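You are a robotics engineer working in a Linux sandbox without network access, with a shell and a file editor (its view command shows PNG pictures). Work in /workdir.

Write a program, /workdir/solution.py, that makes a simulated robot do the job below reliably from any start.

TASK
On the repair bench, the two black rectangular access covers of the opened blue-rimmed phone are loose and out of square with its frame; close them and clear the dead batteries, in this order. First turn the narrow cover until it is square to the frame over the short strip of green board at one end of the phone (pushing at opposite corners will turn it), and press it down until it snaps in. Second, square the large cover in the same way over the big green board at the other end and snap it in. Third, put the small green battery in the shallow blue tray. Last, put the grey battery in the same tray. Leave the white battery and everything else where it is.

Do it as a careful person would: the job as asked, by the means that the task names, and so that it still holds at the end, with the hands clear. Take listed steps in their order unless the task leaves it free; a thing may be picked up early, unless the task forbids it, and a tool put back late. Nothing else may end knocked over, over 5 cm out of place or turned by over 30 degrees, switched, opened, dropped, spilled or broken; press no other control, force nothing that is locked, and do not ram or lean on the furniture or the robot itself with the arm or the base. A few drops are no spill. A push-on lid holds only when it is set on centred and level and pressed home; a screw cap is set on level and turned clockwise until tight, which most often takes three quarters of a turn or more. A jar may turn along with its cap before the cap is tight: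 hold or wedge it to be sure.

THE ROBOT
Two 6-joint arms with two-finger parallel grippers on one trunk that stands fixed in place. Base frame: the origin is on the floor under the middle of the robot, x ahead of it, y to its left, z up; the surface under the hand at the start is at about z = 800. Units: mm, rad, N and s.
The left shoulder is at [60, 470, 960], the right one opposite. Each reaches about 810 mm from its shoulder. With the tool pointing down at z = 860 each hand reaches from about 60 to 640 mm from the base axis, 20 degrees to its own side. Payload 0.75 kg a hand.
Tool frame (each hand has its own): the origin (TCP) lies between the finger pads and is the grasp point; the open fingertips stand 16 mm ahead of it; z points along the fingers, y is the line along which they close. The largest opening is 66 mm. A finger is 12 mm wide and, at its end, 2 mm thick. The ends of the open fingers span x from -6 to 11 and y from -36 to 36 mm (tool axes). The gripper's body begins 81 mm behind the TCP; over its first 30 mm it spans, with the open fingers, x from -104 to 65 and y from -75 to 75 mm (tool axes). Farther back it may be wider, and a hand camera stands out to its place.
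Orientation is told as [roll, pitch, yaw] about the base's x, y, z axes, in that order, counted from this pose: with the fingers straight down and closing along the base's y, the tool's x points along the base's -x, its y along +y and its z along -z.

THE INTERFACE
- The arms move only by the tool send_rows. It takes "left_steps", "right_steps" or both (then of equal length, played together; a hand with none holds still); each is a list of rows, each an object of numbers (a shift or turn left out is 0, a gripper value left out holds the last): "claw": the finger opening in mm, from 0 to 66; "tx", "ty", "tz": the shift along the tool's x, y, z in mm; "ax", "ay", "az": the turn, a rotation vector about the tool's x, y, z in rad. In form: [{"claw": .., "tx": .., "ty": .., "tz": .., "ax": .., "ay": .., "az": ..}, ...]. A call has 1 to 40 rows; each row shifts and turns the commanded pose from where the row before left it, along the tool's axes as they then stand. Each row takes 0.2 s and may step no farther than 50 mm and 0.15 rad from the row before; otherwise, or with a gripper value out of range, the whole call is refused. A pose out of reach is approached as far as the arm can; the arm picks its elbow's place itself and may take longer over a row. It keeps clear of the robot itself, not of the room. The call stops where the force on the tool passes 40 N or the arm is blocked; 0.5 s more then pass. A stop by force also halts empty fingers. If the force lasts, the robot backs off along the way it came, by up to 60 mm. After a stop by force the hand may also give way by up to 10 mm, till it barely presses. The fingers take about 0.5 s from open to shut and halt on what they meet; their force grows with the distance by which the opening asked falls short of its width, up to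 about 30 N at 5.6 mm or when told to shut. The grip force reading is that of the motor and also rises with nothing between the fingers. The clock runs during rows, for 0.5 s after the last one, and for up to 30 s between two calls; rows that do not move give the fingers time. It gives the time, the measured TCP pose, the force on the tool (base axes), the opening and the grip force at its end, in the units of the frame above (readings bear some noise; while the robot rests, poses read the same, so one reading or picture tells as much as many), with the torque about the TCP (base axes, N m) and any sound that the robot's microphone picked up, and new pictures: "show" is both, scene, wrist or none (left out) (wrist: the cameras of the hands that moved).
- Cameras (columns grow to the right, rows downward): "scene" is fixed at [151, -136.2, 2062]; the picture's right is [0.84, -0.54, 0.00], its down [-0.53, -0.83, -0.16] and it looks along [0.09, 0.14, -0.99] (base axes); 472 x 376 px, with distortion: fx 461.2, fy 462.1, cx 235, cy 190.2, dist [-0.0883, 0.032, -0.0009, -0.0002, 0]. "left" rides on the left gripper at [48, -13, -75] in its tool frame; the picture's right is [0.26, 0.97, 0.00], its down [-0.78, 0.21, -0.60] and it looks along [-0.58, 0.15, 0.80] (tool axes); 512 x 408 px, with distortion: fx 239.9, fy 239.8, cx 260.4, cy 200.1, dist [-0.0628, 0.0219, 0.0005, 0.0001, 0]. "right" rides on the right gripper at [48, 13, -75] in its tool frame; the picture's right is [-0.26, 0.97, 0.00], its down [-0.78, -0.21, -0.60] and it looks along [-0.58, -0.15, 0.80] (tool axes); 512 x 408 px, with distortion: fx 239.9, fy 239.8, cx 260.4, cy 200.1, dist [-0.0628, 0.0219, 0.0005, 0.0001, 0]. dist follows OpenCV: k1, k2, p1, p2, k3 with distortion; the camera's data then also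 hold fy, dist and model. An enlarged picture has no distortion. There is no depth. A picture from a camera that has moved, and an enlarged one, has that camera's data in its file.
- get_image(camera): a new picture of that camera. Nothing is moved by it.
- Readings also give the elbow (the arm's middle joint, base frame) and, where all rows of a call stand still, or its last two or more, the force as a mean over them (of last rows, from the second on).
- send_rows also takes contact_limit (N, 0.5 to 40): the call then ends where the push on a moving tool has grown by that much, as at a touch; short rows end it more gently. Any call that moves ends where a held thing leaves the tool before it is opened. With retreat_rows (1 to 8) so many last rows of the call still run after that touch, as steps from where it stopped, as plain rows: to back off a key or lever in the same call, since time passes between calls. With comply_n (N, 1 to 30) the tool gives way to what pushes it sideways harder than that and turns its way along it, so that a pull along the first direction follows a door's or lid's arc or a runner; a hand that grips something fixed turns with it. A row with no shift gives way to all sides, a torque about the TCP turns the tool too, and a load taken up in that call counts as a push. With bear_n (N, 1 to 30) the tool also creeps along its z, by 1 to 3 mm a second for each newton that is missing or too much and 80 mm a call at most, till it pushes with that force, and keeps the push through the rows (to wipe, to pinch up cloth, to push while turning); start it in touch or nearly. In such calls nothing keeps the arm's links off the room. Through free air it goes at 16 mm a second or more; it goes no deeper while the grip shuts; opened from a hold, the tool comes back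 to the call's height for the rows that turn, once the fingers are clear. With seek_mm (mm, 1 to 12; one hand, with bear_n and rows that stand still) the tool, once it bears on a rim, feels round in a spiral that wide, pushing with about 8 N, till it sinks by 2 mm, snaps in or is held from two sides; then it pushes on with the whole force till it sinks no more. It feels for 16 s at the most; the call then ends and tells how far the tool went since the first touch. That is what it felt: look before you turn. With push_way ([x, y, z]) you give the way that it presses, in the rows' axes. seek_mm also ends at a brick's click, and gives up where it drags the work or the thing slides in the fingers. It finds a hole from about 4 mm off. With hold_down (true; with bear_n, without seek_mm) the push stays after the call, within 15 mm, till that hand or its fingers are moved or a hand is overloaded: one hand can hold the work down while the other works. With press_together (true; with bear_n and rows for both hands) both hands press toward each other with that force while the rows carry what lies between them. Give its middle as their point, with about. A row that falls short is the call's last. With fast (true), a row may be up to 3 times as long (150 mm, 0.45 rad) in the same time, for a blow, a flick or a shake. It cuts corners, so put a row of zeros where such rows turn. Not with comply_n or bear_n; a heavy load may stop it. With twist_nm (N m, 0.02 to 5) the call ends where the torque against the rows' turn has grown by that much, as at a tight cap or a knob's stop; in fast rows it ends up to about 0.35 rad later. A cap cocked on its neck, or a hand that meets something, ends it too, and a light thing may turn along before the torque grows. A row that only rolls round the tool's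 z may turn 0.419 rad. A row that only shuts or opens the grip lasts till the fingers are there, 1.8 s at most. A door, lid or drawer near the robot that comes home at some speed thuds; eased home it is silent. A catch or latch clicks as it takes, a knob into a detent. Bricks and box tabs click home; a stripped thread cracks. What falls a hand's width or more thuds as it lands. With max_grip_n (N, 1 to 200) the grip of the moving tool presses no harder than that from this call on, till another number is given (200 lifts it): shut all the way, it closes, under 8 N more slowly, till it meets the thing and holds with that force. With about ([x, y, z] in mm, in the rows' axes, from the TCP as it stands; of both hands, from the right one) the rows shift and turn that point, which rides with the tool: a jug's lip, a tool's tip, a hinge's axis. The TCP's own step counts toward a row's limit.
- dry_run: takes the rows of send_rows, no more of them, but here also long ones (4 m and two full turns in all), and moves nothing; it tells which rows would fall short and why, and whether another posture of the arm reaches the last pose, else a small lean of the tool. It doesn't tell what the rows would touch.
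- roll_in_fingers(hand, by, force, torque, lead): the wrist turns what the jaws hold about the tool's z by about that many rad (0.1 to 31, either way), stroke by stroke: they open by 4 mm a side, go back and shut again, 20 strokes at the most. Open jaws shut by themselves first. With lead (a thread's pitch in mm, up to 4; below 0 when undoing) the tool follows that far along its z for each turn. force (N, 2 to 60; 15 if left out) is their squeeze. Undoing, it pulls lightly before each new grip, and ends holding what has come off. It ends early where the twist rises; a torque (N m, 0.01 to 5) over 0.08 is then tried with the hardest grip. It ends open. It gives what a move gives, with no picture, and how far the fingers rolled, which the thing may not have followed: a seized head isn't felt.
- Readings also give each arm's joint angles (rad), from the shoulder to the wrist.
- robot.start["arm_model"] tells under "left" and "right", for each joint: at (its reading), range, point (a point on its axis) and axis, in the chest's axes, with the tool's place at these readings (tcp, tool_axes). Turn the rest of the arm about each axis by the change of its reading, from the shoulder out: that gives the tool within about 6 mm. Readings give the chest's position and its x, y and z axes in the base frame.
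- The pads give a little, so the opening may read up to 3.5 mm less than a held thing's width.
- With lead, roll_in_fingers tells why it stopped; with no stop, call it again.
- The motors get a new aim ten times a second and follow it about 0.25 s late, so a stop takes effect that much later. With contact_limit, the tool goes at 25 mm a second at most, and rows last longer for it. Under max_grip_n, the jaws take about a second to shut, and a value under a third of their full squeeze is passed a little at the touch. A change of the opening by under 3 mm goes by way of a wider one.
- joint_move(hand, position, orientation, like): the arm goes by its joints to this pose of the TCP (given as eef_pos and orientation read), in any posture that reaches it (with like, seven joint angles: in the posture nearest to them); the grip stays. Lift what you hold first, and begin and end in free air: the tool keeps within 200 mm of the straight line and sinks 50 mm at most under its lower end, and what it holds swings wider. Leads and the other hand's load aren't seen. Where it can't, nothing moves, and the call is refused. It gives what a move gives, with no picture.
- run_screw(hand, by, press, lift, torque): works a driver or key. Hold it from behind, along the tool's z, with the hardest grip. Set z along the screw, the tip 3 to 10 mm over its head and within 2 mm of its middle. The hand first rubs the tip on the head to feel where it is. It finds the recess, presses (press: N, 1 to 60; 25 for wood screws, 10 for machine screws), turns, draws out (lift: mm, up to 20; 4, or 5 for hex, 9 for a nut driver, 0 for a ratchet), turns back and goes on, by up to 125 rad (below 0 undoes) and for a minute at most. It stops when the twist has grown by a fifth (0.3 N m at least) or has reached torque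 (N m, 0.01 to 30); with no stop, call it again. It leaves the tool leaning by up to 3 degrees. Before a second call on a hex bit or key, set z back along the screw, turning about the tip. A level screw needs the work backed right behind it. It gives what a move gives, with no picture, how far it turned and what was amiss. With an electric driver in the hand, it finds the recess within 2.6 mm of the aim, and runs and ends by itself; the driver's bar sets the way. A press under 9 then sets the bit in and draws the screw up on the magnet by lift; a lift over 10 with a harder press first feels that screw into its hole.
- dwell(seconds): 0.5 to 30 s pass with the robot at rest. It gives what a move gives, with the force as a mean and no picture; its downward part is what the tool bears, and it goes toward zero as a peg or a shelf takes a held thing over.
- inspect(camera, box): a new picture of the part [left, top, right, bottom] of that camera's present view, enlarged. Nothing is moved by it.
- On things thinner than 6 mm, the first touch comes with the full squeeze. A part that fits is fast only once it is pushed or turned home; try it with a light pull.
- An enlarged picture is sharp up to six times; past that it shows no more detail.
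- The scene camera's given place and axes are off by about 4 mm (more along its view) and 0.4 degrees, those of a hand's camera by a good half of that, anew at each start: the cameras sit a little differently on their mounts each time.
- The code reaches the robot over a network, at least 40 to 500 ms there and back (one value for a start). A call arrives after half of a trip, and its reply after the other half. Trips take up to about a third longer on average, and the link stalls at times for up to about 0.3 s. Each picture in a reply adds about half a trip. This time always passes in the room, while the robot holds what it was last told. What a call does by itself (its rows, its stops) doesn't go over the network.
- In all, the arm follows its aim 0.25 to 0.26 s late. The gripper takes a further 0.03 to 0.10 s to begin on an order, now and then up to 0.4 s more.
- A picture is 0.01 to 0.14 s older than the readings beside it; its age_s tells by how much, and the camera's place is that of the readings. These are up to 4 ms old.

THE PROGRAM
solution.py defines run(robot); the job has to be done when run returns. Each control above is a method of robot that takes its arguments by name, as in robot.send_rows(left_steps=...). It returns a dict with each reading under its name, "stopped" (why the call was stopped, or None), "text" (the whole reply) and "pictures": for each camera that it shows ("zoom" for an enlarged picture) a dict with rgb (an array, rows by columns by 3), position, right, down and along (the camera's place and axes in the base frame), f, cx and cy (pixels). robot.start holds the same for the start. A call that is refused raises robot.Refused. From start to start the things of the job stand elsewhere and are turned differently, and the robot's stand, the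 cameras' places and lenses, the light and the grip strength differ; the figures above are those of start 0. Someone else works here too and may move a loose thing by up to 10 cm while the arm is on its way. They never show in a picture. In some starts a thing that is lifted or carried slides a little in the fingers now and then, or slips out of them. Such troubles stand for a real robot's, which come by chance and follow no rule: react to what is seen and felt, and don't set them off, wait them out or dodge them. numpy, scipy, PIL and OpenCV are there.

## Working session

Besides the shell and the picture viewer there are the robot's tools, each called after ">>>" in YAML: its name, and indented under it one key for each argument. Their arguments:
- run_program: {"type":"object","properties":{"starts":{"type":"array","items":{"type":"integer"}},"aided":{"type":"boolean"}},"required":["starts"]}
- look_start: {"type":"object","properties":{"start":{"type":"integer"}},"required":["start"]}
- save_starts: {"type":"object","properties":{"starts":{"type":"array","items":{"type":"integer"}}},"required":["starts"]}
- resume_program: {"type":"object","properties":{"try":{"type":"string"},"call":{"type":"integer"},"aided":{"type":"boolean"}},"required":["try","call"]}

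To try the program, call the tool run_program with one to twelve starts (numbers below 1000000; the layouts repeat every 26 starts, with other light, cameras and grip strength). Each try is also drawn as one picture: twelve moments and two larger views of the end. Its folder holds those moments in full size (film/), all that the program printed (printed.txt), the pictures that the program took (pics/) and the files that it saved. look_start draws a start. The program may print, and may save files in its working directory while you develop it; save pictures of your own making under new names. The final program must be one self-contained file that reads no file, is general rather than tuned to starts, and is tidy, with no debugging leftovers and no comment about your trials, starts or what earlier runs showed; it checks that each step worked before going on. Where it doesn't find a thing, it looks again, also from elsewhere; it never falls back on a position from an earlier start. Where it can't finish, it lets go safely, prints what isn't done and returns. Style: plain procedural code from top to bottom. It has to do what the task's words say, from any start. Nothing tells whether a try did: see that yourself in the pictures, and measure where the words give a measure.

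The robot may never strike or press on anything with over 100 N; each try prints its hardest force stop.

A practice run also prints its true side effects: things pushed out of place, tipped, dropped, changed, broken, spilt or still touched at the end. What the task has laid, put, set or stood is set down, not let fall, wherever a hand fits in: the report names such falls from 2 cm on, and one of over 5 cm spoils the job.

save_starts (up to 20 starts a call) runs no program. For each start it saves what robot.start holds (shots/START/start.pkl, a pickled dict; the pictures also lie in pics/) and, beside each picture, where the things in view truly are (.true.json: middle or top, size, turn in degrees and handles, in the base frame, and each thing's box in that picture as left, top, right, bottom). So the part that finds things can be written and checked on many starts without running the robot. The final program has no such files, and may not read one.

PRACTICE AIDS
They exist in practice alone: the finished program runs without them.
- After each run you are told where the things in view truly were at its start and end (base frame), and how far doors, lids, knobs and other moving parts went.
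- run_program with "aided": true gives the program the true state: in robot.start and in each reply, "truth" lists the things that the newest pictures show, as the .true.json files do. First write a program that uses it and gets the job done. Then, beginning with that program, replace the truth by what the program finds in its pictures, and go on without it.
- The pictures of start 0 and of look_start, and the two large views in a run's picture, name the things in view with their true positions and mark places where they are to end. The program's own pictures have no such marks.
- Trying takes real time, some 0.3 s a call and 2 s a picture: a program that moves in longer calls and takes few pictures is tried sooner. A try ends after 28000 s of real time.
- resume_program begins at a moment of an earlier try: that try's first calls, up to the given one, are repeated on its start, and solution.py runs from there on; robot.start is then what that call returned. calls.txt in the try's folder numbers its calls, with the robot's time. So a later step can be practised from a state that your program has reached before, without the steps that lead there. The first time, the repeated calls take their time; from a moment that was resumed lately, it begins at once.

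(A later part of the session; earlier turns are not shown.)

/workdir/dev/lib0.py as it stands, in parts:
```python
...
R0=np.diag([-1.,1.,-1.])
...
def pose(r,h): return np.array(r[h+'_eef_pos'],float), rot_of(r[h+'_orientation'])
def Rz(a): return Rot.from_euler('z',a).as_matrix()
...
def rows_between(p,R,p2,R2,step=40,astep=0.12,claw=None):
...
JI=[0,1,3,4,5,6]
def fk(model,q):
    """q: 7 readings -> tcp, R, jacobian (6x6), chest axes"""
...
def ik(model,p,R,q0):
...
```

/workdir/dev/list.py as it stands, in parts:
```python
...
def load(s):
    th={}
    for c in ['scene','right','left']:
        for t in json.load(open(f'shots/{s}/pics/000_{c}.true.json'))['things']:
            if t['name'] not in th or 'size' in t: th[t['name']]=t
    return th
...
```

```bash
cd /workdir; cat > dev/a2.py <<'E'
import sys; sys.path.insert(0,'dev')
from lib0 import *
np.set_printoptions(suppress=True,linewidth=200)
L=pickle.load(open('runs/005_start0/log.pkl','rb'))
st=pickle.load(open('shots/0/start.pkl','rb')); M=st['arm_model']['right']
for tag,p,R,qc,qm,r in L[20:37]:
    q=np.array(r['right_joint angles'])
    print(((q-qc)[JI]*1000).round(0),((qm-qc)[JI]*1000).round(0),r['right_contact_force'],r['right_moment'])
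for s in (0,1):
  L=pickle.load(open(f'runs/005_start{s}/log.pkl','rb'))
  X=[];Y=[]
  for tag,p,R,qc,qm,r in L:
    _,_,J=fk(M,qm); J=J.copy(); J[:3]/=1000
    X.append(np.r_[(qm-qc)[JI]*1000,1]); Y.append(np.r_[J[:3].T@r['right_contact_force'], J[3:].T@r['right_moment']])
  X=np.array(X);Y=np.array(Y)
  B=np.linalg.lstsq(X,Y,rcond=None)[0]; print((B.T*1000).round(0)); print((Y-X@B).std(0).round(2),Y.std(0).round(2))
E
python3 dev/a2.py
```

```text
[ 4. 22.  8.  4.  4.  7.] [ 4. 23.  8.  4.  4.  6.] [-1.6, -2.0, -6.1] [-0.14, 0.27, -0.01]
[ 2. 26.  6.  3. -3.  0.] [ 2. 26.  6.  5. -4.  1.] [2.6, 4.4, -6.5] [0.01, 0.03, -0.06]
[ 4. 31. -3.  5.  7.  5.] [ 4. 31. -2.  4.  7.  6.] [-1.6, -0.6, -7.3] [0.14, 0.0, -0.06]
[ 3. 32. -1.  6.  7.  8.] [ 3. 33. -2.  6.  8.  6.] [1.6, 2.6, -6.3] [-0.14, 0.27, -0.07]
[ 1. 32.  2.  8.  7.  1.] [ 1. 34.  0.  8.  8. -1.] [-0.1, -0.3, -7.9] [0.01, 0.1, -0.07]
[ 3. 34. -0.  9. 10.  4.] [ 2. 34. -2. 10. 11.  4.] [-1.0, -0.3, -7.4] [-0.03, 0.14, -0.07]
[ 3. 32. -0.  6. 11.  0.] [ 3. 31.  0.  5. 11.  1.] [2.0, 4.6, -7.2] [-0.2, 0.21, -0.04]
[ 1. 28.  5. 11.  2.  0.] [ 0. 28.  4. 12.  2. -0.] [6.5, 5.7, -4.5] [-0.14, 0.22, -0.06]
[ 2. 31.  1.  4.  7.  5.] [ 2. 33.  0.  4.  7.  3.] [-0.1, 0.3, -7.3] [0.1, 0.05, -0.02]
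[-2. 27.  6.  9.  7.  3.] [-1. 27.  9.  8.  4.  4.] [2.5, 3.3, -6.5] [-0.14, 0.3, -0.12]
[ 2. 27. 11.  5.  5.  3.] [ 1. 27. 11.  5.  5.  2.] [-0.9, 0.8, -7.7] [-0.13, 0.24, -0.07]
[-2. 30.  2. 10.  8.  1.] [-2. 32.  1. 12.  9.  1.] [-0.1, 0.1, -7.9] [-0.09, 0.08, -0.03]
[ 1. 30.  2. 10. 12. -1.] [ 2. 31.  2.  8. 10.  1.] [-0.4, 0.1, -7.7] [-0.1, 0.23, -0.07]
[ 1. 32.  1.  8.  4.  2.] [ 2. 31.  3.  8.  2.  2.] [6.0, 6.0, -4.6] [-0.18, 0.31, -0.08]
[ 1. 31.  5. 13.  4.  2.] [-0. 32.  4. 13.  5.  2.] [3.1, 3.0, -6.2] [-0.12, 0.2, -0.05]
[-1. 29. 10. 12. -0. -4.] [-2. 30. 10. 11.  1. -3.] [5.0, 5.9, -5.1] [-0.17, 0.24, -0.05]
[-1. 27. 11. 10. -1.  0.] [-1. 29. 11.  9. -3.  1.] [6.2, 5.6, -4.8] [-0.14, 0.28, -0.04]
[[ 40.   2.  16. -19.  18.  -6.  93.]
 [-17.  62. 112.  -1. 135.  42.  96.]
 [ 82. -59. 146.  82. 259.  73. 255.]
 [ 14.   1.   3.  -2.   3.   0.  19.]
 [ 69. -75.  60.  70. 138.  41. 140.]
 [  0.  -0.   0.   0.   0.   0.   0.]
 [ -5.  -0.  -2.  -3.  -3.  -2.   8.]
 [ 38.   1.  14.  16.   8. -16. -88.]
 [ 38.   1.  14.  16.   8. -16. -88.]
 [  5.   1.   5.   4.   4.   3. -23.]
 [ 38.   1.  14.  16.   8. -16. -89.]
 [  5.   0.   2.   3.   3.   1. -10.]]
[0.31 0.63 1.18 0.12 0.68 0.   0.03 0.17 0.17 0.04 0.17 0.02] [0.39 2.24 2.82 0.14 1.8  0.   0.06 0.27 0.27 0.1  0.27 0.06]
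[[  65.    2.    6.   17.  -12.    7.  -71.]
 [-127.   59.  126.   -6.  158.   61.  255.]
 [-169.  -61.  209.  -11.  370.  101.  870.]
 [  17.    1.    5.    6.   -4.    2.  -30.]
 [ -80.  -75.  108.   -6.  216.   50.  561.]
 [  -0.   -0.    0.   -0.    0.    0.    0.]
 [  -6.   -0.   -4.    0.   -4.    2.   -3.]
 [  37.    0.   19.    2.   20.  -14.  -49.]
 [  37.    0.   19.    2.   20.  -14.  -49.]
 [  11.    0.    6.    3.    7.   -2.  -13.]
 [  37.    0.   19.    2.   20.  -14.  -49.]
 [   6.    0.    4.    1.    3.   -2.   -2.]]
[0.29 0.75 1.54 0.11 0.87 0.   0.02 0.15 0.15 0.04 0.15 0.02] [0.41 2.36 3.17 0.16 1.98 0.   0.06 0.33 0.33 0.12 0.33 0.06]
```

```bash
cd /workdir; cat > dev/e3.py <<'E'
MID=np.array([0.5,-10,-3,-4,0,1.5])/1000
HALF=np.array([3,20,10,4,6,4])/1000
def run(robot):
    np.set_printoptions(suppress=True,linewidth=200)
    r=robot.start
    f=open('log.txt','w')
    rng=np.random.default_rng(1)
    for h,base in (('right',[400,-120,880]),('left',[380,200,880])):
        M=robot.start['arm_model'][h]
        p,R=pose(robot.start,h)
        def go(p2,R2,nz=0):
            nonlocal p,R,r
            rows=rows_between(p,R,np.array(p2,float),R2)+[{}]*nz
            r=robot.send_rows(**{h+'_steps':rows})
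            p,R=np.array(p2,float),R2
        go(base,R0)
        tgt=np.array(base,float); Rt=R0
        for trial in range(8):
            tgt=tgt+rng.normal(size=3)*(12 if trial%2==0 else 2)
            if trial%2==0: Rt=Rz(rng.uniform(-0.6,0.6))@R0
            for it in range(7):
                m,Mm=pose(r,h)
                qm=ik(M,m,Mm,r[h+'_joint angles']); qc=ik(M,p,R,qm); qt=ik(M,tgt,Rt,qm)
                e=(qt-qm)[JI]; cur=(qc-qm)[JI]
                s=np.sign(e); want=MID+s*HALF*0.8
                big=np.abs(e)>0.0008
                lag=np.where(big&(s*(cur-want)<0),want,cur)
                q=qt.copy(); q[JI]+=lag
                a,b,_=fk(M,q); go(a,b)
                m,Mm=pose(r,h); q2=ik(M,m,Mm,qm)
                print(h[0],trial,it,(m-tgt).round(1),np.degrees(Rot.from_matrix(Mm@Rt.T).as_rotvec()).round(1),'want',(e*1000).round(0),'got',((q2-qm)[JI]*1000).round(0),'lag',((q-q2)[JI]*1000).round(0),file=f)
        go(np.array(base)+[-50,-200 if h=='right' else 150,100],R0)
    f.close()
E
cat dev/lib0.py dev/e3.py > solution.py
```

```text
(no output)
```

>>> run_program:
  starts: [0]
  aided: true

```text
start 0: the program ran to its end; ended at 117 s after 116 calls; force stops 0; side effects: none; picture: runs/006_start0/film.png
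truly, at the start (base frame, mm): blue opened phone middle [371.0, -143.0, 804.0], turned -90.0 degrees; old green battery middle [284.0, -15.0, 802.0], turned -110.0 degrees; shallow blue tray middle [463.0, 74.0, 806.0], turned -174.0 degrees; worn grey battery middle [320.0, 174.0, 802.0], turned -10.0 degrees; speaker cover middle [322.0, -144.0, 806.0], turned -124.0 degrees; board cover middle [425.0, -159.0, 809.0], turned -24.0 degrees; board brush middle [620.0, 255.0, 807.0], turned -90.0 degrees; blue back cover middle [645.0, 0.0, 805.0], turned -93.0 degrees
truly, at the end (base frame, mm): blue opened phone middle [371.0, -143.0, 804.0], turned -90.0 degrees; old green battery middle [284.0, -15.0, 802.0], turned -110.0 degrees; shallow blue tray middle [463.0, 74.0, 806.0], turned -174.0 degrees; worn grey battery middle [320.0, 174.0, 802.0], turned -10.0 degrees; board cover middle [425.0, -159.0, 809.0], turned -24.0 degrees; speaker cover middle [322.0, -144.0, 806.0], turned -124.0 degrees; red probe lead middle [498.0, 509.0, 802.0]; black probe lead middle [526.0, 510.0, 802.0]; new white battery middle [600.0, -320.0, 806.0], turned -90.0 degrees; tool drawer middle [437.0, 411.0, 669.0], slid to 0.0 (shut 0.0, open 340.0); long tweezers middle [639.0, -203.0, 807.0], turned -88.0 degrees; full glue tube middle [648.0, -255.0, 812.0], turned -90.0 degrees; board brush middle [620.0, 255.0, 807.0], turned -90.0 degrees; replacement display middle [640.0, -415.0, 801.0], turned -90.0 degrees; brass precision screwdriver middle [635.0, -179.0, 809.0], turned -94.0 degrees; silver phone middle [640.0, -505.0, 804.0], turned -87.0 degrees
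truly, parts that move: tool drawer slides from 0 (shut) to 340 (open) mm: 0 at the start, 0 to 0 on the way, 0 at the end
```

```bash
cd /workdir; cat $(ls -d runs/* | tail -1)/log.txt | sed 's/  */ /g; s/\. / /g; s/\.\]/]/g' | sed -n '1,42p;57,77p'
```

```text
r 0 0 [1.4 1 2.5] [-0 -0.2 0.2] want [ 4 38 -56 -2 33 -537] got [ 4 40 -68 -5 42 -538] lag [ 2 7 1 -5 -4 -5]
r 0 1 [0.4 1.9 2.7] [0.3 0 0.3] want [-0 -2 12 3 -9 1] got [-0 -2 2 7 -2 -4] lag [ 2 -26 15 -5 -11 10]
r 0 2 [-0.4 0.3 -1.7] [ 0.1 0.1 -0.3] want [-0 -0 10 -5 -7 6] got [ -0 1 14 -1 -12 9] lag [ 2 -28 11 -10 -6 7]
r 0 3 [2.1 0.6 2.6] [-0.1 -0.4 -0.3] want [ 0 -1 -4 -3 6 -3] got [ 0 -0 -15 -10 12 3] lag [ 2 -29 0 -4 -2 -8]
r 0 4 [1.1 2.4 1.8] [ 0.5 -0.3 0.2] want [-0 -1 11 6 -7 -7] got [ 0 -2 5 9 -10 -9] lag [ 1 -28 11 -3 -1 -6]
r 0 5 [-0.3 -0.1 0.6] [0 0.2 0 ] want [-1 0 6 -3 4 3] got [-1 -0 5 0 7 1] lag [ -1 -28 12 -10 2 7]
r 0 6 [ 0.4 -1.3 -0.2] [-0.2 -0.1 -0.5] want [ 1 1 1 -3 -3 2] got [ 0 -0 4 -8 -3 12] lag [ -1 -26 9 -5 -5 -3]
r 1 0 [0.2 0.2 3.1] [ 0.5 -0 0.1] want [ -1 9 -12 5 2 -11] got [ -3 2 -11 11 1 -17] lag [ 0 13 -12 -7 6 3]
r 1 1 [1.2 0.2 0.2] [0.1 0.1 0 ] want [ 2 7 -1 -6 1 6] got [-0 10 -7 -4 3 2] lag [ 5 10 -6 -9 3 8]
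r 1 2 [ 0.5 1.3 -0.5] [ 0.1 -0.1 0.2] want [ 2 -3 6 -2 -2 3] got [ 3 1 1 -2 -4 2] lag [ 4 -30 10 -10 -4 10]
r 1 3 [-0.4 -0.8 -0.1] [-0.1 0.2 -0.1] want [-1 -4 5 -0 1 2] got [-2 -4 5 1 5 3] lag [ -1 -30 10 -11 1 9]
r 1 4 [-0.1 -1.9 -0.4] [-0.4 -0.1 0 ] want [ 1 -0 -0 -1 -4 -1] got [ 1 -2 4 -8 -2 0] lag [ 3 -28 5 -4 -6 -3]
r 1 5 [-0.4 -0.1 -0.2] [ 0.2 -0.1 0 ] want [-0 2 -4 7 -1 -1] got [-0 -1 2 8 -8 -2] lag [ 3 9 -17 -2 1 -2]
r 1 6 [0.4 0.7 2 ] [ 0.1 -0.2 0.2] want [ 0 3 -6 -1 6 1] got [ 1 0 -8 -3 7 -0] lag [ 2 12 -15 -6 5 6]
r 2 0 [0.7 0.4 2.1] [ 0.2 -0.4 0 ] want [ -5 27 -53 2 31 231] got [ -4 23 -52 -1 28 232] lag [ -2 16 -15 2 8 5]
r 2 1 [ 0.1 -0 0.2] [ 0.2 0.4 -0.4] want [-1 4 -0 3 3 -0] got [-3 6 -3 10 6 1] lag [ 0 15 -12 -5 4 4]
r 2 2 [-0.9 -0 -1.3] [-0.1 0.2 -0 ] want [ 3 -1 3 -7 -4 -1] got [ 3 0 5 -5 -4 -1] lag [ 2 -28 3 -9 -5 -2]
r 2 3 [1 0.7 0.5] [ 0.1 -0.4 0.2] want [-1 -2 -2 -2 -0 -0] got [ 0 -2 -2 -5 -5 -2] lag [ 2 -27 -11 -6 0 0]
r 2 4 [0.6 0.8 0.9] [ 0.3 -0.1 -0.1] want [-1 1 0 3 5 2] got [-2 -0 -1 7 2 2] lag [ -1 -26 -10 -4 8 4]
r 2 5 [-0.6 -0.4 1.1] [-0.2 -0.1 -0.1] want [ 1 1 1 -3 3 -0] got [ 2 -2 2 -6 6 4] lag [ 2 9 4 -4 5 -0]
r 2 6 [-0.3 1.7 1.9] [ 0.3 -0 -0.1] want [-1 3 -1 3 -3 -4] got [ 0 2 -6 5 -1 -1] lag [-4 10 -6 -3 -7 -5]
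r 3 0 [1.7 1.4 1.4] [ 0.3 -0.5 0.2] want [-5 0 7 -3 -4 -7] got [-5 0 2 -5 -8 -8] lag [-4 10 10 -5 -3 -3]
r 3 1 [-0.1 -1.2 -0.7] [-0.3 0.5 -0 ] want [-1 -0 5 3 4 1] got [-3 4 1 5 13 -1] lag [-2 6 14 -3 -5 8]
r 3 2 [-2.1 0 -3.1] [-0.5 0.4 -0.2] want [ 2 -4 4 -3 -9 3] got [ 6 2 4 -4 -4 11] lag [ -1 -32 15 -5 -10 -1]
r 3 3 [-1.3 0.5 -0.5] [ 0 -0.1 -0.2] want [-4 -6 0 2 -5 -9] got [ -1 -9 7 1 -11 -2] lag [ -5 -30 8 0 -5 -8]
r 3 4 [-0.7 0.1 1.3] [0.2 0.1 0.2] want [-3 3 -6 1 5 -7] got [ -3 -1 -4 4 6 -10] lag [ -5 10 -13 -3 5 -5]
r 3 5 [1.4 0.2 3.1] [ 0.3 -0.1 -0.1] want [-0 4 -2 -3 -0 3] got [-3 1 -9 -1 4 2] lag [-3 12 -7 -9 0 7]
r 3 6 [1.4 0.4 1 ] [ 0.1 -0.4 -0 ] want [ 2 2 6 -2 -4 2] got [ 2 2 5 -6 -8 3] lag [ 3 13 7 -6 -1 5]
r 4 0 [-0.3 0.3 -0.1] [0 0.3 0.2] want [ 18 5 -6 4 8 437] got [ 17 7 -11 9 13 430] lag [ 4 11 -7 -6 -0 12]
r 4 1 [-0.7 1 -0.3] [-0.1 -0.1 -0.4] want [ 1 -3 4 -5 -5 7] got [ 4 -1 3 -8 -5 19] lag [ 1 -27 6 -4 -5 0]
r 4 2 [-0.6 0.4 -1 ] [ 0.3 0.1 -0 ] want [ -3 -1 1 3 -1 -12] got [ -4 -3 7 9 -7 -14] lag [ -1 -26 1 -6 1 -0]
r 4 3 [0.8 0.4 2.2] [ 0.2 -0 -0.1] want [ 1 1 -6 -6 7 2] got [ -1 -0 -11 -4 11 2] lag [ 0 7 -5 -9 0 5]
r 4 4 [0.9 1.5 1.3] [ 0.1 -0.3 -0.1] want [ 1 1 6 -2 -4 0] got [ 3 2 -0 -4 -5 4] lag [ 1 7 11 -7 -5 1]
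r 4 5 [-0.2 0.4 -0.9] [-0 -0.1 -0 ] want [-2 -1 6 2 0 -4] got [-0 0 7 2 -3 -2] lag [-3 6 9 0 -2 -4]
r 4 6 [-0.3 -0.8 -2 ] [ 0 0.4 -0.1] want [-1 -1 -2 1 3 -2] got [-4 1 2 7 2 -5] lag [ -0 -28 -14 -6 6 -1]
r 5 0 [ 0.3 0.1 -1.1] [ 0.1 -0.1 -0.2] want [ 4 -7 6 -6 -3 4] got [ 4 -7 9 -6 -9 7] lag [ 3 -28 2 -7 2 2]
r 5 1 [0.1 0.4 0.3] [-0 -0.1 0.1] want [ 0 -0 -3 0 6 -3] got [ 1 -0 -5 -1 6 -3] lag [ 2 -28 -10 -5 5 -1]
r 5 2 [-0.8 0.1 0.7] [ 0 0.2 -0.1] want [-1 -0 1 2 0 1] got [-1 -1 1 4 3 2] lag [ -2 -27 5 -3 1 3]
r 5 3 [ 0 -0.2 -0.4] [-0.1 0.2 -0.1] want [-0 1 0 -3 -3 -1] got [-1 4 -2 -1 0 -1] lag [-1 4 8 -8 -9 -2]
r 5 4 [ 1.3 1.6 -0.8] [ 0.2 -0.5 0.1] want [ 1 -2 3 -1 -4 -1] got [ 3 -0 2 -6 -14 1] lag [ 1 -28 9 -3 1 -4]
r 5 5 [-1.6 -0.6 -2.2] [-0.3 0.2 0.1] want [-2 -2 1 5 10 -1] got [-0 -1 7 5 9 -1] lag [ -4 -29 3 -0 6 -4]
r 5 6 [0 0.6 0.8] [ 0 0.1 -0 ] want [-2 -1 -6 1 1 -1] got [ -2 1 -11 2 6 -0] lag [ -4 -31 -5 -2 1 -4]
l 0 0 [2.4 1.4 1.3] [ 0.1 -0.2 0 ] want [-15 -16 -37 -3 64 138] got [-19 -15 -42 -8 68 137] lag [ -2 -27 -5 -2 1 6]
l 0 1 [ 0.4 -0.9 1.9] [-0.1 -0.2 0.1] want [ 4 -1 6 5 -4 1] got [ 6 -3 2 3 -2 6] lag [ 1 -24 8 1 -6 2]
l 0 2 [-1.3 0.5 -0.6] [-0.2 0.3 0.1] want [-2 2 3 2 -2 -4] got [-4 0 9 9 -3 -8] lag [ 0 8 3 -6 -5 1]
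l 0 3 [ 0.1 -0.6 2.6] [ 0 -0.1 0.1] want [ 2 2 -5 -7 2 3] got [ 4 -1 -10 -9 8 7] lag [ 1 11 -6 -6 -2 1]
l 0 4 [-0.1 -0 0.2] [-0.2 0.1 0.1] want [-2 3 5 2 -7 -4] got [-3 1 7 6 -8 -6] lag [-0 12 4 -5 -3 0]
l 0 5 [ 0.9 0.6 -0 ] [ 0.1 -0.2 0.1] want [ 2 1 -1 -5 2 2] got [ 1 2 -3 -8 2 5] lag [ 4 11 -10 -3 5 2]
l 0 6 [-0.5 -0.7 -0.4] [-0.1 0.1 -0.3] want [ 1 -1 1 4 0 -3] got [ 1 0 1 7 -1 -8] lag [ 3 11 5 -4 6 4]
l 1 0 [ 0.5 -0.3 -0.3] [0.1 0.2 0.1] want [ -7 -12 12 -3 0 -1] got [-7 -7 6 -3 6 1] lag [ -2 -31 11 -7 1 3]
l 1 1 [0.1 2 0.1] [ 0.2 -0.3 -0.1] want [ 0 -5 6 -0 -6 -1] got [-1 -9 12 -7 -9 -1] lag [ -0 -26 5 -1 -2 -2]
l 1 2 [ 0.6 -1.6 2 ] [-0.5 -0.3 -0.1] want [ 1 4 -6 6 3 -0] got [ 2 1 -8 10 -1 -2] lag [ 2 10 -10 -4 9 0]
l 1 3 [-0.3 0.1 0.7] [ 0.1 -0.1 -0.1] want [-1 4 1 -3 4 2] got [ 1 2 2 -7 6 3] lag [ 1 12 5 -4 7 4]
l 1 4 [-1 -0.1 -0.7] [-0.2 0 0.1] want [-2 2 -0 3 -2 -1] got [-2 -1 6 7 -8 -0] lag [-2 14 -2 -5 1 4]
l 1 5 [ 0.8 1.5 -0.9] [ 0.2 -0.1 0.1] want [-0 3 -6 -4 6 -0] got [-2 4 -5 -8 5 1] lag [ 0 13 -13 -3 6 2]
l 1 6 [ 1.3 -0.9 1.7] [ 0 -0.2 -0.2] want [ 2 -1 -2 5 1 -2] got [ 3 0 -10 2 6 -3] lag [ 2 -27 -5 2 1 -0]
l 2 0 [-0.4 -1.8 5 ] [-0.7 -0.3 0.4] want [ -1 57 -9 2 -46 -672] got [ -0 45 -9 9 -46 -667] lag [ -3 18 -11 -5 -4 -7]
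l 2 1 [ 1.4 -0.9 0.3] [-0.1 -0.2 -0.1] want [-1 12 -0 -7 1 -5] got [-1 14 -5 -7 -1 -7] lag [-3 16 -7 -6 -3 -5]
l 2 2 [1.1 0.5 0.2] [ 0 -0.2 0.4] want [ 0 -2 5 1 2 2] got [-1 -2 3 -2 1 9] lag [ -1 -26 6 -4 6 -2]
l 2 3 [-1.3 -0.8 1 ] [0.1 0.1 0.2] want [ 1 -0 1 3 1 -7] got [ 5 -2 0 3 5 -1] lag [ -0 -25 7 -1 1 -8]
l 2 4 [-1.4 -0.7 0.1] [ 0 0 -0.3] want [-3 2 1 -0 -5 -6] got [ 0 -0 4 -0 -5 -9] lag [-5 8 5 -1 -4 -6]
l 2 5 [ 0.6 -0.7 1.7] [-0.2 -0.1 0 ] want [-3 2 -3 0 1 2] got [-4 -0 -5 1 2 2] lag [-5 10 -8 -3 4 5]
l 2 6 [1.2 0.2 1.8] [-0.1 0 0.3] want [ 0 2 3 -1 -1 1] got [-3 1 -2 1 4 2] lag [-2 11 10 -9 -1 4]
```

```bash
cd /workdir; cat > dev/e4.py <<'E'
def run(robot):
    np.set_printoptions(suppress=True,linewidth=200)
    r=robot.start
    f=open('log.txt','w')
    h='right'
    M=robot.start['arm_model'][h]
    p,R=pose(robot.start,h)
    def go(p2,R2,nz=0,step=40,**k):
        nonlocal p,R,r
        rows=rows_between(p,R,np.array(p2,float),R2,step=step)+[{}]*nz
        r=robot.send_rows(**{h+'_steps':rows},**k)
        p,R=np.array(p2,float),R2
        m,Mm=pose(r,h)
        qm=ik(M,m,Mm,r[h+'_joint angles']); qc=ik(M,p,R,qm)
        return np.r_[(qc-qm)[JI]*1000,m-p]
    b=np.array([400,-120,880.])
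    go(b,R0)
    for name,d in (('tiny',0.02),('0.3',0.3)):
        for i in range(8): print(name,go(p+[d,0,0],R).round(1),file=f)
    for name,k in (('1row',{}),('10rows',dict(step=2.01)),('30rows',dict(step=0.67)),('cl',dict(contact_limit=30))):
        A=[]
        for i in range(7):
            go(b+[0,0,35],R0); go(b+[0,0,20],R0)
            A.append(go(b,R0,**k))
        A=np.array(A); print(name,'mean',A.mean(0).round(1),'std',A.std(0).round(1),file=f)
    f.close()
E
cat dev/lib0.py dev/e4.py > solution.py
```

```text
(no output)
```

>>> run_program:
  starts: [0]

```text
start 0: the program ran to its end; ended at 149 s after 101 calls; force stops 0; side effects: none; picture: runs/007_start0/film.png
truly, at the start (base frame, mm): blue opened phone middle [371.0, -143.0, 804.0], turned -90.0 degrees; old green battery middle [284.0, -15.0, 802.0], turned -110.0 degrees; shallow blue tray middle [463.0, 74.0, 806.0], turned -174.0 degrees; worn grey battery middle [320.0, 174.0, 802.0], turned -10.0 degrees; speaker cover middle [322.0, -144.0, 806.0], turned -124.0 degrees; board cover middle [425.0, -159.0, 809.0], turned -24.0 degrees; board brush middle [620.0, 255.0, 807.0], turned -90.0 degrees; blue back cover middle [645.0, 0.0, 805.0], turned -93.0 degrees
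truly, at the end (base frame, mm): blue opened phone middle [371.0, -143.0, 804.0], turned -90.0 degrees; old green battery middle [284.0, -15.0, 802.0], turned -110.0 degrees; shallow blue tray middle [463.0, 74.0, 806.0], turned -174.0 degrees; worn grey battery middle [320.0, 174.0, 802.0], turned -10.0 degrees; board cover middle [425.0, -159.0, 809.0], turned -24.0 degrees; speaker cover middle [322.0, -144.0, 806.0], turned -124.0 degrees; long tweezers middle [639.0, -203.0, 807.0], turned -88.0 degrees; brass precision screwdriver middle [635.0, -179.0, 809.0], turned -94.0 degrees; work board middle [665.0, -150.0, 802.0], turned -90.0 degrees; blue back cover middle [645.0, 0.0, 805.0], turned -93.0 degrees; full glue tube middle [648.0, -255.0, 812.0], turned -90.0 degrees; new white battery middle [600.0, -320.0, 806.0], turned -90.0 degrees; orange opening pick middle [749.0, -207.0, 804.0], turned -70.0 degrees; rubber band middle [760.0, -90.0, 805.0]; rubber band middle [760.0, -155.0, 805.0]; charging port board middle [760.0, 0.0, 805.0], turned -90.0 degrees
```

```bash
cd /workdir; cat $(ls -d runs/* | tail -1)/log.txt | sed 's/  */ /g; s/\. / /g; s/\.\]/]/g'
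```

```text
tiny [-2.9 5.6 8 -3.5 -0.1 -3.7 0.5 3.5 5 ]
tiny [-3 5.7 6.7 -3.5 1.1 -3.7 0.4 3.4 4.7]
tiny [-3.6 5.8 6.7 -2 -0.4 -4.8 0.1 3.2 4.7]
tiny [-2.9 5.4 6.7 -3.6 -1.3 -3.6 0 3 4.5]
tiny [-2.8 5.3 5.7 -3.6 -0.3 -3.5 0 2.9 4.2]
tiny [-2.8 5.7 3.3 -3.6 1.7 -3.5 -0.2 2.7 3.7]
tiny [-2.7 5.7 2.5 -3.6 2.5 -3.4 -0.2 2.6 3.5]
tiny [-2.7 6 1.3 -3.6 3.4 -3.5 -0.4 2.5 3.3]
0.3 [-2.9 5.1 2.4 -3.6 1.7 -3.6 -0.5 2.5 3.2]
0.3 [-3.2 6 0.6 -3.6 2.7 -3.9 -0.8 2.4 3.1]
0.3 [-3.5 6.6 -1.3 -3.6 3.9 -4.2 -1.1 2.3 2.9]
0.3 [-2.4 7.5 -2.4 -3.6 4.1 -3.2 -0.9 1.8 3 ]
0.3 [-1.7 8.1 -3.8 -3.6 4.9 -2.4 -0.8 1.4 2.9]
0.3 [-2 8.9 -5.5 -3.6 5.9 -2.7 -1.1 1.3 2.8]
0.3 [-2.5 9.6 -6.8 -3.6 6.4 -3.2 -1.4 1.3 2.8]
0.3 [-2.6 10 -7 -3.6 6.3 -3.3 -1.5 1.3 2.9]
1row mean [ 0.1 12 9.4 -4.1 -5.8 1 1.3 2.3 8.5] std [1 2.5 6.1 0.7 5.4 0.8 0.5 0.8 1.6]
10rows mean [-0.6 12.2 5.5 -4.3 -1.2 1 0.9 2.4 7.5] std [0.6 1 1.9 0.9 1.5 0.9 0.2 0.3 0.4]
30rows mean [ 0.1 6.8 -1.7 -4.8 10 0.7 0.8 2 2.9] std [0.5 2.7 3.9 0.5 6.9 0.6 0.3 0.4 2.3]
cl mean [ 0.4 8.4 -12.1 -5.1 21.4 2 0.3 1.4 0.7] std [1.9 3.5 5.6 0 3 1.2 0.9 1 0.8]
```

```bash
cd /workdir; python3 - <<'E'
s=open('dev/e4.py').read()
a=s.index("    for name,d in"); 
s=s[:a].replace("return np.r_[(qc-qm)[JI]*1000,m-p]","return np.r_[(qc-qm)[JI]*1000,m-p,r['right_contact_force'],r['time_s']]")+'''    def P(n,v): print(n,v[:6].round(0),v[6:9].round(1),v[9:].round(1),file=f)
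    def reset(sg=1):
        go(b+[0,0,35*sg],R0); go(b+[0,0,20*sg],R0); P('reset',go(b,R0,step=2.01))
    reset()
    for i in range(3): P('zero39',go(p,R,nz=39))
    for i in range(3): P('zero1',go(p,R))
    reset()
    for i in range(2): robot.dwell(seconds=8); P('dwell',go(p,R))
    reset()
    for i in range(3): P('tiny39',go(p+[0.039,0,0],R,step=0.001))
    for i in range(3): P('down2',go(p+[0,0,-2],R))
    for i in range(3): P('down6',go(p+[0,0,-6],R))
    reset(-1)
    for i in range(3): P('zero39',go(p,R,nz=39))
    for i in range(3): P('tiny39',go(p+[0.039,0,0],R,step=0.001))
    for i in range(3): P('up2',go(p+[0,0,2],R))
    for i in range(3): P('up6',go(p+[0,0,6],R))
    f.close()
'''
open('dev/e5.py','w').write(s)
E
cat dev/lib0.py dev/e5.py > solution.py
```

```text
(no output)
```

>>> run_program:
  starts: [0]
  aided: true

```text
start 0: the program ran to its end; ended at 156 s after 44 calls; force stops 0; side effects: none; picture: runs/008_start0/film.png
truly, at the start (base frame, mm): blue opened phone middle [371.0, -143.0, 804.0], turned -90.0 degrees; old green battery middle [284.0, -15.0, 802.0], turned -110.0 degrees; shallow blue tray middle [463.0, 74.0, 806.0], turned -174.0 degrees; worn grey battery middle [320.0, 174.0, 802.0], turned -10.0 degrees; speaker cover middle [322.0, -144.0, 806.0], turned -124.0 degrees; board cover middle [425.0, -159.0, 809.0], turned -24.0 degrees; board brush middle [620.0, 255.0, 807.0], turned -90.0 degrees; blue back cover middle [645.0, 0.0, 805.0], turned -93.0 degrees
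truly, at the end (base frame, mm): blue opened phone middle [371.0, -143.0, 804.0], turned -90.0 degrees; old green battery middle [284.0, -15.0, 802.0], turned -110.0 degrees; shallow blue tray middle [463.0, 74.0, 806.0], turned -174.0 degrees; worn grey battery middle [320.0, 174.0, 802.0], turned -10.0 degrees; board cover middle [425.0, -159.0, 809.0], turned -24.0 degrees; speaker cover middle [322.0, -144.0, 806.0], turned -124.0 degrees; long tweezers middle [639.0, -203.0, 807.0], turned -88.0 degrees; brass precision screwdriver middle [635.0, -179.0, 809.0], turned -94.0 degrees; work board middle [665.0, -150.0, 802.0], turned -90.0 degrees; blue back cover middle [645.0, 0.0, 805.0], turned -93.0 degrees; new white battery middle [600.0, -320.0, 806.0], turned -90.0 degrees; full glue tube middle [648.0, -255.0, 812.0], turned -90.0 degrees; orange opening pick middle [749.0, -207.0, 804.0], turned -70.0 degrees; rubber band middle [760.0, -90.0, 805.0]; rubber band middle [760.0, -155.0, 805.0]; replacement display middle [640.0, -415.0, 801.0], turned -90.0 degrees
```

```bash
cd /workdir; cat > dev/last <<'E'
#!/bin/bash
cat $(ls -d /workdir/runs/* | tail -1)/${1:-log.txt} | sed 's/  */ /g; s/\. / /g; s/\.\]/]/g; s/\[ /[/g'
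E
chmod +x dev/last; dev/last
```

```text
reset [2 10 9 -4 -3 1] [2.2 2.1 7.4] [3.4 3.6 5.7 6.5]
zero39 [1 7 1 -4 1 1] [0.8 0.8 3.9] [-0.7 -0.2 3.3 15.2]
zero39 [2 5 -0 -4 1 1] [0.5 0.4 2.6] [-1.5 -2 2 23.9]
zero39 [2 4 -1 -5 2 2] [0.3 0.3 1.8] [-1.2 -1.1 1 32.6]
zero1 [2 4 -1 -5 2 2] [0.3 0.3 1.7] [-2.8 -0.9 1.4 33.5]
zero1 [2 4 -1 -5 2 2] [0.3 0.3 1.6] [-2.1 -1 1.5 34.6]
zero1 [2 4 -1 -5 2 2] [0.3 0.3 1.6] [-0.7 -2 1.5 35.5]
reset [1 10 8 -4 -5 -0] [1.3 1.9 7.4] [1.9 1.6 5.2 39.9]
dwell [2 8 4 -6 -2 4] [0.8 1.3 5.1] [-1.7 -2 2.4 49.5]
dwell [0 6 3 -5 -1 2] [0.2 1.3 3.8] [-1.1 -1.8 2 59.1]
reset [0 13 7 -5 -2 2] [1.2 2.5 8.3] [2.5 3.1 6 63.6]
tiny39 [1 11 1 -4 1 0] [0.6 1.3 5.7] [-0.1 -0.2 3.6 72.1]
tiny39 [1 8 2 -4 -1 0] [0.3 1 4.3] [-1.8 -1 1.9 80.7]
tiny39 [1 7 -0 -5 1 1] [0.3 0.7 3.4] [-2.2 -1.9 1.1 89.3]
down2 [1 8 4 -5 -5 1] [0.5 1 5.2] [-0.3 -1.3 3.4 90.2]
down2 [1 10 8 -5 -8 1] [0.9 1.3 6.9] [-3.1 -5 3.9 91.1]
down2 [1 9 10 -5 -7 1] [1.3 2 7.3] [-3.3 -3 3.7 92 ]
down6 [0 12 8 -5 -2 0] [1.6 2.7 8.2] [3.4 2.7 6.4 92.9]
down6 [1 14 9 -5 -5 1] [1.8 2.5 9.3] [2.8 2.5 5.9 93.7]
down6 [1 14 7 -5 -4 1] [1.6 2.6 9 ] [3.1 2.4 5.9 94.6]
reset [0 -27 -14 -4 7 2] [-4.1 -3.2 -16.8] [-0.7 -0.8 -8.8 99.1]
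zero39 [-1 -22 -7 -4 6 1] [-2.8 -1.3 -12.9] [2.5 0.4 -6.7 107.8]
zero39 [-0 -20 -3 -6 5 2] [-2 -0.3 -10.4] [4 3.5 -5.7 116.5]
zero39 [-1 -16 -3 -6 4 1] [-2.1 0 -8.6] [4.4 3.6 -3.1 125.2]
tiny39 [-0 -13 -2 -6 3 2] [-1.7 0 -7.1] [3.5 3.1 -2.8 133.7]
tiny39 [-1 -12 -2 -5 3 1] [-1.7 0.4 -6.2] [3.7 2.3 -1.5 142.2]
tiny39 [-1 -9 -3 -5 4 1] [-1.6 0.5 -5.2] [2.2 1.6 -1.9 150.7]
up2 [-2 -11 -6 -4 7 -0] [-2.1 0 -7.1] [-0.1 -1.5 -4.1 151.6]
up2 [-1 -14 -8 -6 7 1] [-2.6 -0.5 -9 ] [-3.9 -4.1 -5.2 152.5]
up2 [-1 -17 -5 -6 4 1] [-2.4 -0.4 -9.4] [-5.9 -4 -6.6 153.4]
up6 [-2 -24 -5 -4 5 -0] [-2.7 -0.4 -12.9] [-4.5 -4.3 -6.4 154.3]
up6 [-2 -29 -8 -4 6 0] [-3.2 -1.1 -16.3] [-1.4 -1.6 -8 155.2]
up6 [-1 -28 -15 -6 11 1] [-3.8 -1.8 -17.8] [-1.1 -1.3 -9.7 156.1]
```

```bash
cd /workdir; mkdir -p src; cat > src/10_head.py <<'E'
import cv2
import numpy as np
from scipy.spatial.transform import Rotation

E
cat > src/20_motion.py <<'E'
# ---------------------------------------------------------------- geometry

DOWN = np.diag([-1.0, 1.0, -1.0])  # tool axes with the fingers straight down


def turn(vector):
    return Rotation.from_rotvec(vector).as_matrix()


def turn_of(matrix):
    return Rotation.from_matrix(matrix).as_rotvec()


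def about_z(angle):
    return turn([0.0, 0.0, angle])


def frame(place, axes=np.eye(3)):
    pose = np.eye(4)
    pose[:3, :3], pose[:3, 3] = axes, place
    return pose


def inverse(pose):
    return frame(-pose[:3, :3].T @ pose[:3, 3], pose[:3, :3].T)


def apply(pose, points):
    return np.asarray(points, float) @ pose[:3, :3].T + pose[:3, 3]


def shifted(pose, shift):
    return frame(pose[:3, 3] + shift, pose[:3, :3])


def between(a, b, share):
    axes = a[:3, :3] @ turn(share * turn_of(a[:3, :3].T @ b[:3, :3]))
    return frame(a[:3, 3] + share * (b[:3, 3] - a[:3, 3]), axes)


def gap(a, b):
    """Distance (mm) and angle (rad) between two poses."""
    return np.linalg.norm(a[:3, 3] - b[:3, 3]), np.linalg.norm(turn_of(a[:3, :3].T @ b[:3, :3]))


def yaw_of(pose):
    return np.arctan2(pose[1, 0], pose[0, 0])


def wrap(angle, period=2 * np.pi):
    return (angle + period / 2) % period - period / 2


# ---------------------------------------------------------------- arms

JOINTS = [0, 1, 3, 4, 5, 6]
# How far (rad) each joint trails its command while it turns up or down; refined while moving.
LAG_UP = np.array([2.0, 12.0, 8.0, -1.0, 5.0, 4.0]) / 1000
LAG_DOWN = np.array([-2.0, -28.0, -12.0, -7.0, -5.0, -3.0]) / 1000


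def forward(arm, angles):
    """Tool pose and Jacobian at these six joint angles."""
    pose, axes, points = frame(arm["chest"]), [], []
    for axis, point, change in zip(arm["axes"], arm["points"], angles - arm["at"]):
        axes.append(pose[:3, :3] @ axis)
        points.append(apply(pose, point))
        spin = turn(axis * change)
        pose = pose @ frame(point - spin @ point, spin)
    pose = pose @ arm["tool"]
    axes = np.array(axes)
    return pose, np.hstack([np.cross(axes, pose[:3, 3] - points), axes]).T


def solve(arm, pose, angles):
    """Joint angles near `angles` that put the tool at `pose`, or None."""
    angles = np.array(angles, float)
    for _ in range(40):
        now, jacobian = forward(arm, angles)
        miss = np.r_[pose[:3, 3] - now[:3, 3], turn_of(pose[:3, :3] @ now[:3, :3].T)]
        step = np.linalg.lstsq(jacobian, miss, rcond=None)[0]
        if np.abs(step).max() < 1e-5:
            return angles
        angles += step * min(1.0, 0.3 / np.abs(step).max())
    return None


def take_reading(arm, reply):
    side = arm["side"]
    axes = Rotation.from_euler("xyz", reply[side + "_orientation"]).as_matrix() @ DOWN
    arm["read"] = frame(reply[side + "_eef_pos"], axes)
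    rough = np.array(reply[side + "_joint angles"])[JOINTS]
    exact = solve(arm, arm["read"], rough)
    arm["angles"] = rough if exact is None else exact
    arm["width"] = reply[side + "_grip_width"]
    arm["force"] = np.array(reply[side + "_contact_force"])


def make_arm(robot, side):
    model = robot.start["arm_model"][side]
    axes = np.array(model["axis"])[JOINTS]
    arm = {
        "robot": robot,
        "side": side,
        "chest": np.array(robot.start["chest position"]),
        "axes": axes / np.linalg.norm(axes, axis=1, keepdims=True),
        "points": np.array(model["point"])[JOINTS],
        "at": np.array(model["at"])[JOINTS],
        "range": np.array(model["range"])[JOINTS],
        "tool": frame(model["tcp"], turn(turn_of(np.array(model["tool_axes"]).T))),
        "lag_up": LAG_UP.copy(),
        "lag_down": LAG_DOWN.copy(),
    }
    take_reading(arm, robot.start)
    arm["command"] = arm["read"]
    return arm


def send(arm, poses, claw=None, **options):
    """Step the commanded pose through `poses`, one row each."""
    rows = []
    for pose in poses:
        step = inverse(arm["command"]) @ pose
        shift, spin = np.round(step[:3, 3], 1), np.round(turn_of(step[:3, :3]), 3)
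        arm["command"] = arm["command"] @ frame(shift, turn(spin))
        rows.append(dict(zip(("tx", "ty", "tz", "ax", "ay", "az"), map(float, np.r_[shift, spin]))))
        if claw is not None:
            rows[-1]["claw"] = round(float(claw), 1)
    for first in range(0, len(rows), 40):
        reply = arm["robot"].send_rows(**{arm["side"] + "_steps": rows[first:first + 40]}, **options)
        take_reading(arm, reply)
        if reply["stopped"]:
            arm["command"] = arm["read"]
            break
    return reply


def drive(arm, goals, speed=40.0, claw=None, learn=True):
    """Move in straight lines until the readings show each of `goals`, making up for joint friction."""
    here, angles = arm["read"], arm["angles"]
    lag = solve(arm, arm["command"], angles) - angles
    poses, run = [], np.zeros(6)
    for goal in goals:
        length, angle = gap(here, goal)
        count = int(max(length / (0.2 * speed), angle / min(0.11, 0.002 * speed), 1) + 0.999)
        for k in range(1, count + 1):
            ahead = solve(arm, between(here, goal, k / count), angles)
            change = ahead - angles
            run = np.where(change * run > 0, run, 0) + change
            new_lag = np.where(run > 0.001, arm["lag_up"], np.where(run < -0.001, arm["lag_down"], lag))
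            if np.abs(new_lag - lag).max() > 0.012:
                poses.append(forward(arm, angles + lag + 0.8 * (new_lag - lag))[0])
            angles, lag = ahead, new_lag
            poses.append(forward(arm, angles + lag)[0])
        here = goal
    reply = send(arm, poses, claw)
    if learn and speed <= 60 and not reply["stopped"]:
        miss = angles - arm["angles"]
        arm["lag_up"] += np.where(run > 0.012, 0.5 * miss, 0)
        arm["lag_down"] += np.where(run < -0.012, 0.5 * miss, 0)
    return reply


E
cat > dev/e6.py <<'E'
import pickle
def run(robot):
    np.set_printoptions(suppress=True,linewidth=200)
    f=open('log.txt','w')
    th={t['name']:t for t in robot.start['truth']}
    R=make_arm(robot,'right'); L=make_arm(robot,'left')
    log=[]
    def go(a,T,claw=None,speed=60):
        drive(a,[T],speed,claw); print((a['read'][:3,3]-T[:3,3]).round(1),np.degrees(gap(a['read'],T)[1]).round(1),file=f)
    def snap(a,tag,box=None):
        r=robot.inspect(camera=a['side'],box=box) if box else robot.get_image(camera=a['side'])
        log.append(dict(tag=tag,side=a['side'],read=a['read'],width=a['width'],angles=a['angles'],pic=r['pictures']['zoom' if box else a['side']],truth=r['truth']))
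    t=th['blue opened phone']; P=frame(t['centre'][:2]+[800],about_z(np.radians(t['yaw'])))
    def tool(xy,z,yaw,tilt): return frame([xy[0],xy[1],z],about_z(yaw)@turn([0,tilt,0])@DOWN)
    for ly,z,yaw,tilt in [(0,880,0,0.6),(-45,850,0,0.6),(-45,850,0.9,0.2),(-45,850,-0.7,0),(0,870,-0.7,0.3),(50,850,-0.7,0.6),(50,850,0.9,0),(50,850,0,0.2),(0,880,1.4,0)]:
        c=apply(P,[0,ly,0]); back=about_z(yaw)@[-(z-805)*np.tan(0.63-tilt)-10,0,0]
        go(R,tool(c-back*0.7,z,yaw,tilt)); snap(R,'phone'); snap(R,'phonez',[140,40,380,232])
    for n in ('old green battery','worn grey battery','shallow blue tray'):
        c=np.array(th[n]['centre'])
        a=R if 'green' in n else L
        if 'grey' in n: go(R,tool([330,-300],900,0,0),speed=150)
        for yaw,tilt,z in [(0,0.5,860),(0.6,0,850)]:
            z+=40*('tray' in n)
            back=about_z(yaw)@[-(z-805)*np.tan(0.63-tilt)-10,0,0]
            go(a,tool(c-back*0.7,z,yaw,tilt)); snap(a,n); snap(a,n+'z',[120,20,400,244])
    go(L,tool([380,380],860,0,0),speed=150)
    for a in (R,L):
        for w in (66,45,25,10,0):
            send(a,[a['command']]*4,claw=w); snap(a,'finger'); snap(a,'fingerz',[150,80,390,272])
    pickle.dump(log,open('log.pkl','wb')); f.close()
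E
cat src/10_head.py src/20_motion.py dev/e6.py > solution.py
```

```text
(no output)
```

>>> run_program:
  starts: [0,8]
  aided: true

```text
start 0: the program crashed; ended at 51 s after 40 calls; force stops 0; side effects: none; picture: runs/009_start0/film.png
truly, at the start (base frame, mm): blue opened phone middle [371.0, -143.0, 804.0], turned -90.0 degrees; old green battery middle [284.0, -15.0, 802.0], turned -110.0 degrees; shallow blue tray middle [463.0, 74.0, 806.0], turned -174.0 degrees; worn grey battery middle [320.0, 174.0, 802.0], turned -10.0 degrees; speaker cover middle [322.0, -144.0, 806.0], turned -124.0 degrees; board cover middle [425.0, -159.0, 809.0], turned -24.0 degrees; board brush middle [620.0, 255.0, 807.0], turned -90.0 degrees; blue back cover middle [645.0, 0.0, 805.0], turned -93.0 degrees
truly, at the end (base frame, mm): blue opened phone middle [371.0, -143.0, 804.0], turned -90.0 degrees; old green battery middle [284.0, -15.0, 802.0], turned -110.0 degrees; shallow blue tray middle [463.0, 74.0, 806.0], turned -174.0 degrees; worn grey battery middle [320.0, 174.0, 802.0], turned -10.0 degrees; speaker cover middle [322.0, -144.0, 806.0], turned -124.0 degrees; board cover middle [425.0, -159.0, 809.0], turned -24.0 degrees; new white battery middle [600.0, -320.0, 806.0], turned -90.0 degrees; board brush middle [620.0, 255.0, 807.0], turned -90.0 degrees; tool drawer middle [437.0, 411.0, 669.0], slid to 0.0 (shut 0.0, open 340.0); long tweezers middle [639.0, -203.0, 807.0], turned -88.0 degrees; full glue tube middle [648.0, -255.0, 812.0], turned -90.0 degrees; red probe lead middle [498.0, 509.0, 802.0]; replacement display middle [640.0, -415.0, 801.0], turned -90.0 degrees; blue back cover middle [645.0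, 0.0, 805.0], turned -93.0 degrees; brass precision screwdriver middle [635.0, -179.0, 809.0], turned -94.0 degrees; iron cord middle [707.0, 153.0, 807.0]
truly, parts that move: tool drawer slides from 0 (shut) to 340 (open) mm: 0 at the start, 0 to 0 on the way, 0 at the end
Traceback (most recent call last):
  File "solution.py", line 192, in run
    go(a,tool(c-back*0.7,z,yaw,tilt)); snap(a,n); snap(a,n+'z',[120,20,400,244])
    ~~^^^^^^^^^^^^^^^^^^^^^^^^^^^^^^^
  File "solution.py", line 176, in go
    drive(a,[T],speed,claw); print((a['read'][:3,3]-T[:3,3]).round(1),np.degrees(gap(a['read'],T)[1]).round(1),file=f)
    ~~~~~^^^^^^^^^^^^^^^^^^
  File "solution.py", line 152, in drive
    change = ahead - angles
             ~~~~~~^~~~~~~~
TypeError: unsupported operand type(s) for -: 'NoneType' and 'float'

start 8: the program crashed; ended at 53 s after 40 calls; force stops 0; side effects: none; picture: runs/009_start8/film.png
truly, at the start (base frame, mm): blue opened phone middle [362.0, -185.0, 804.0], turned 127.0 degrees; old green battery middle [336.0, -41.0, 802.0], turned 118.0 degrees; shallow blue tray middle [470.0, 10.0, 806.0], turned -90.0 degrees; worn grey battery middle [305.0, 64.0, 802.0], turned -2.0 degrees; board cover middle [309.0, -204.0, 809.0], turned -167.0 degrees; speaker cover middle [401.0, -155.0, 806.0], turned 92.0 degrees; new white battery middle [600.0, -320.0, 806.0], turned -90.0 degrees; long tweezers middle [639.0, -203.0, 807.0], turned -88.0 degrees; full glue tube middle [648.0, -255.0, 812.0], turned -90.0 degrees; brass precision screwdriver middle [635.0, -179.0, 809.0], turned -94.0 degrees; work board middle [665.0, -150.0, 802.0], turned -90.0 degrees; replacement display middle [640.0, -415.0, 801.0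], turned -90.0 degrees; blue back cover middle [645.0, 0.0, 805.0], turned -93.0 degrees; silver phone middle [640.0, -505.0, 804.0], turned -87.0 degrees; orange opening pick middle [749.0, -207.0, 804.0], turned -70.0 degrees
truly, at the end (base frame, mm): blue opened phone middle [362.0, -185.0, 804.0], turned 127.0 degrees; old green battery middle [336.0, -41.0, 802.0], turned 118.0 degrees; shallow blue tray middle [470.0, 10.0, 806.0], turned -90.0 degrees; worn grey battery middle [305.0, 64.0, 802.0], turned -2.0 degrees; board cover middle [309.0, -204.0, 809.0], turned -167.0 degrees; speaker cover middle [401.0, -155.0, 806.0], turned 92.0 degrees; new white battery middle [600.0, -320.0, 806.0], turned -90.0 degrees; long tweezers middle [639.0, -203.0, 807.0], turned -88.0 degrees; blue back cover middle [645.0, 0.0, 805.0], turned -93.0 degrees; full glue tube middle [648.0, -255.0, 812.0], turned -90.0 degrees; replacement display middle [640.0, -415.0, 801.0], turned -90.0 degrees; board brush middle [620.0, 255.0, 807.0], turned -90.0 degrees; brass precision screwdriver middle [635.0, -179.0, 809.0], turned -94.0 degrees; work board middle [665.0, -150.0, 802.0], turned -90.0 degrees; iron cord middle [707.0, 153.0, 807.0]; silver phone middle [640.0, -505.0, 804.0], turned -87.0 degrees
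Traceback (most recent call last):
  File "solution.py", line 192, in run
    go(a,tool(c-back*0.7,z,yaw,tilt)); snap(a,n); snap(a,n+'z',[120,20,400,244])
    ~~^^^^^^^^^^^^^^^^^^^^^^^^^^^^^^^
  File "solution.py", line 176, in go
    drive(a,[T],speed,claw); print((a['read'][:3,3]-T[:3,3]).round(1),np.degrees(gap(a['read'],T)[1]).round(1),file=f)
    ~~~~~^^^^^^^^^^^^^^^^^^
  File "solution.py", line 152, in drive
    change = ahead - angles
             ~~~~~~^~~~~~~~
TypeError: unsupported operand type(s) for -: 'NoneType' and 'float'
```

```bash
cd /workdir; dev/last; ls runs; ls runs/009_start0/pics | head -20
```

```text
[3.5 -0.7 0.3] 0.5
[-0.5 -0.1 -0.5] 0.3
[1 -1.1 -2.3] 0.5
[0.7 -0.6 2.2] 0.4
[-1.3 -0.6 1.3] 0.2
[-1 -0.6 0.9] 0.2
[1.4 0 1.9] 0.6
[0.4 1 0.4] 0.2
[0.4 -1.2 -0.1] 0.4
[1 -0.9 -1.3] 0.2
[0.6 -0.9 -5.9] 0.8
[0 2 3.6] 0.7
[1 -0.7 0.8] 0.1
[0.6 -0.5 1.8] 0.4
003_start0
005_start0
005_start1
006_start0
007_start0
008_start0
009_start0
009_start8
000_left.json
000_left.png
000_right.json
000_right.png
000_scene.json
000_scene.png
002_right.json
002_right.png
003_zoom.json
003_zoom.png
006_right.json
006_right.png
007_zoom.json
007_zoom.png
010_right.json
010_right.png
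011_zoom.json
011_zoom.png
013_right.json
013_right.png
```

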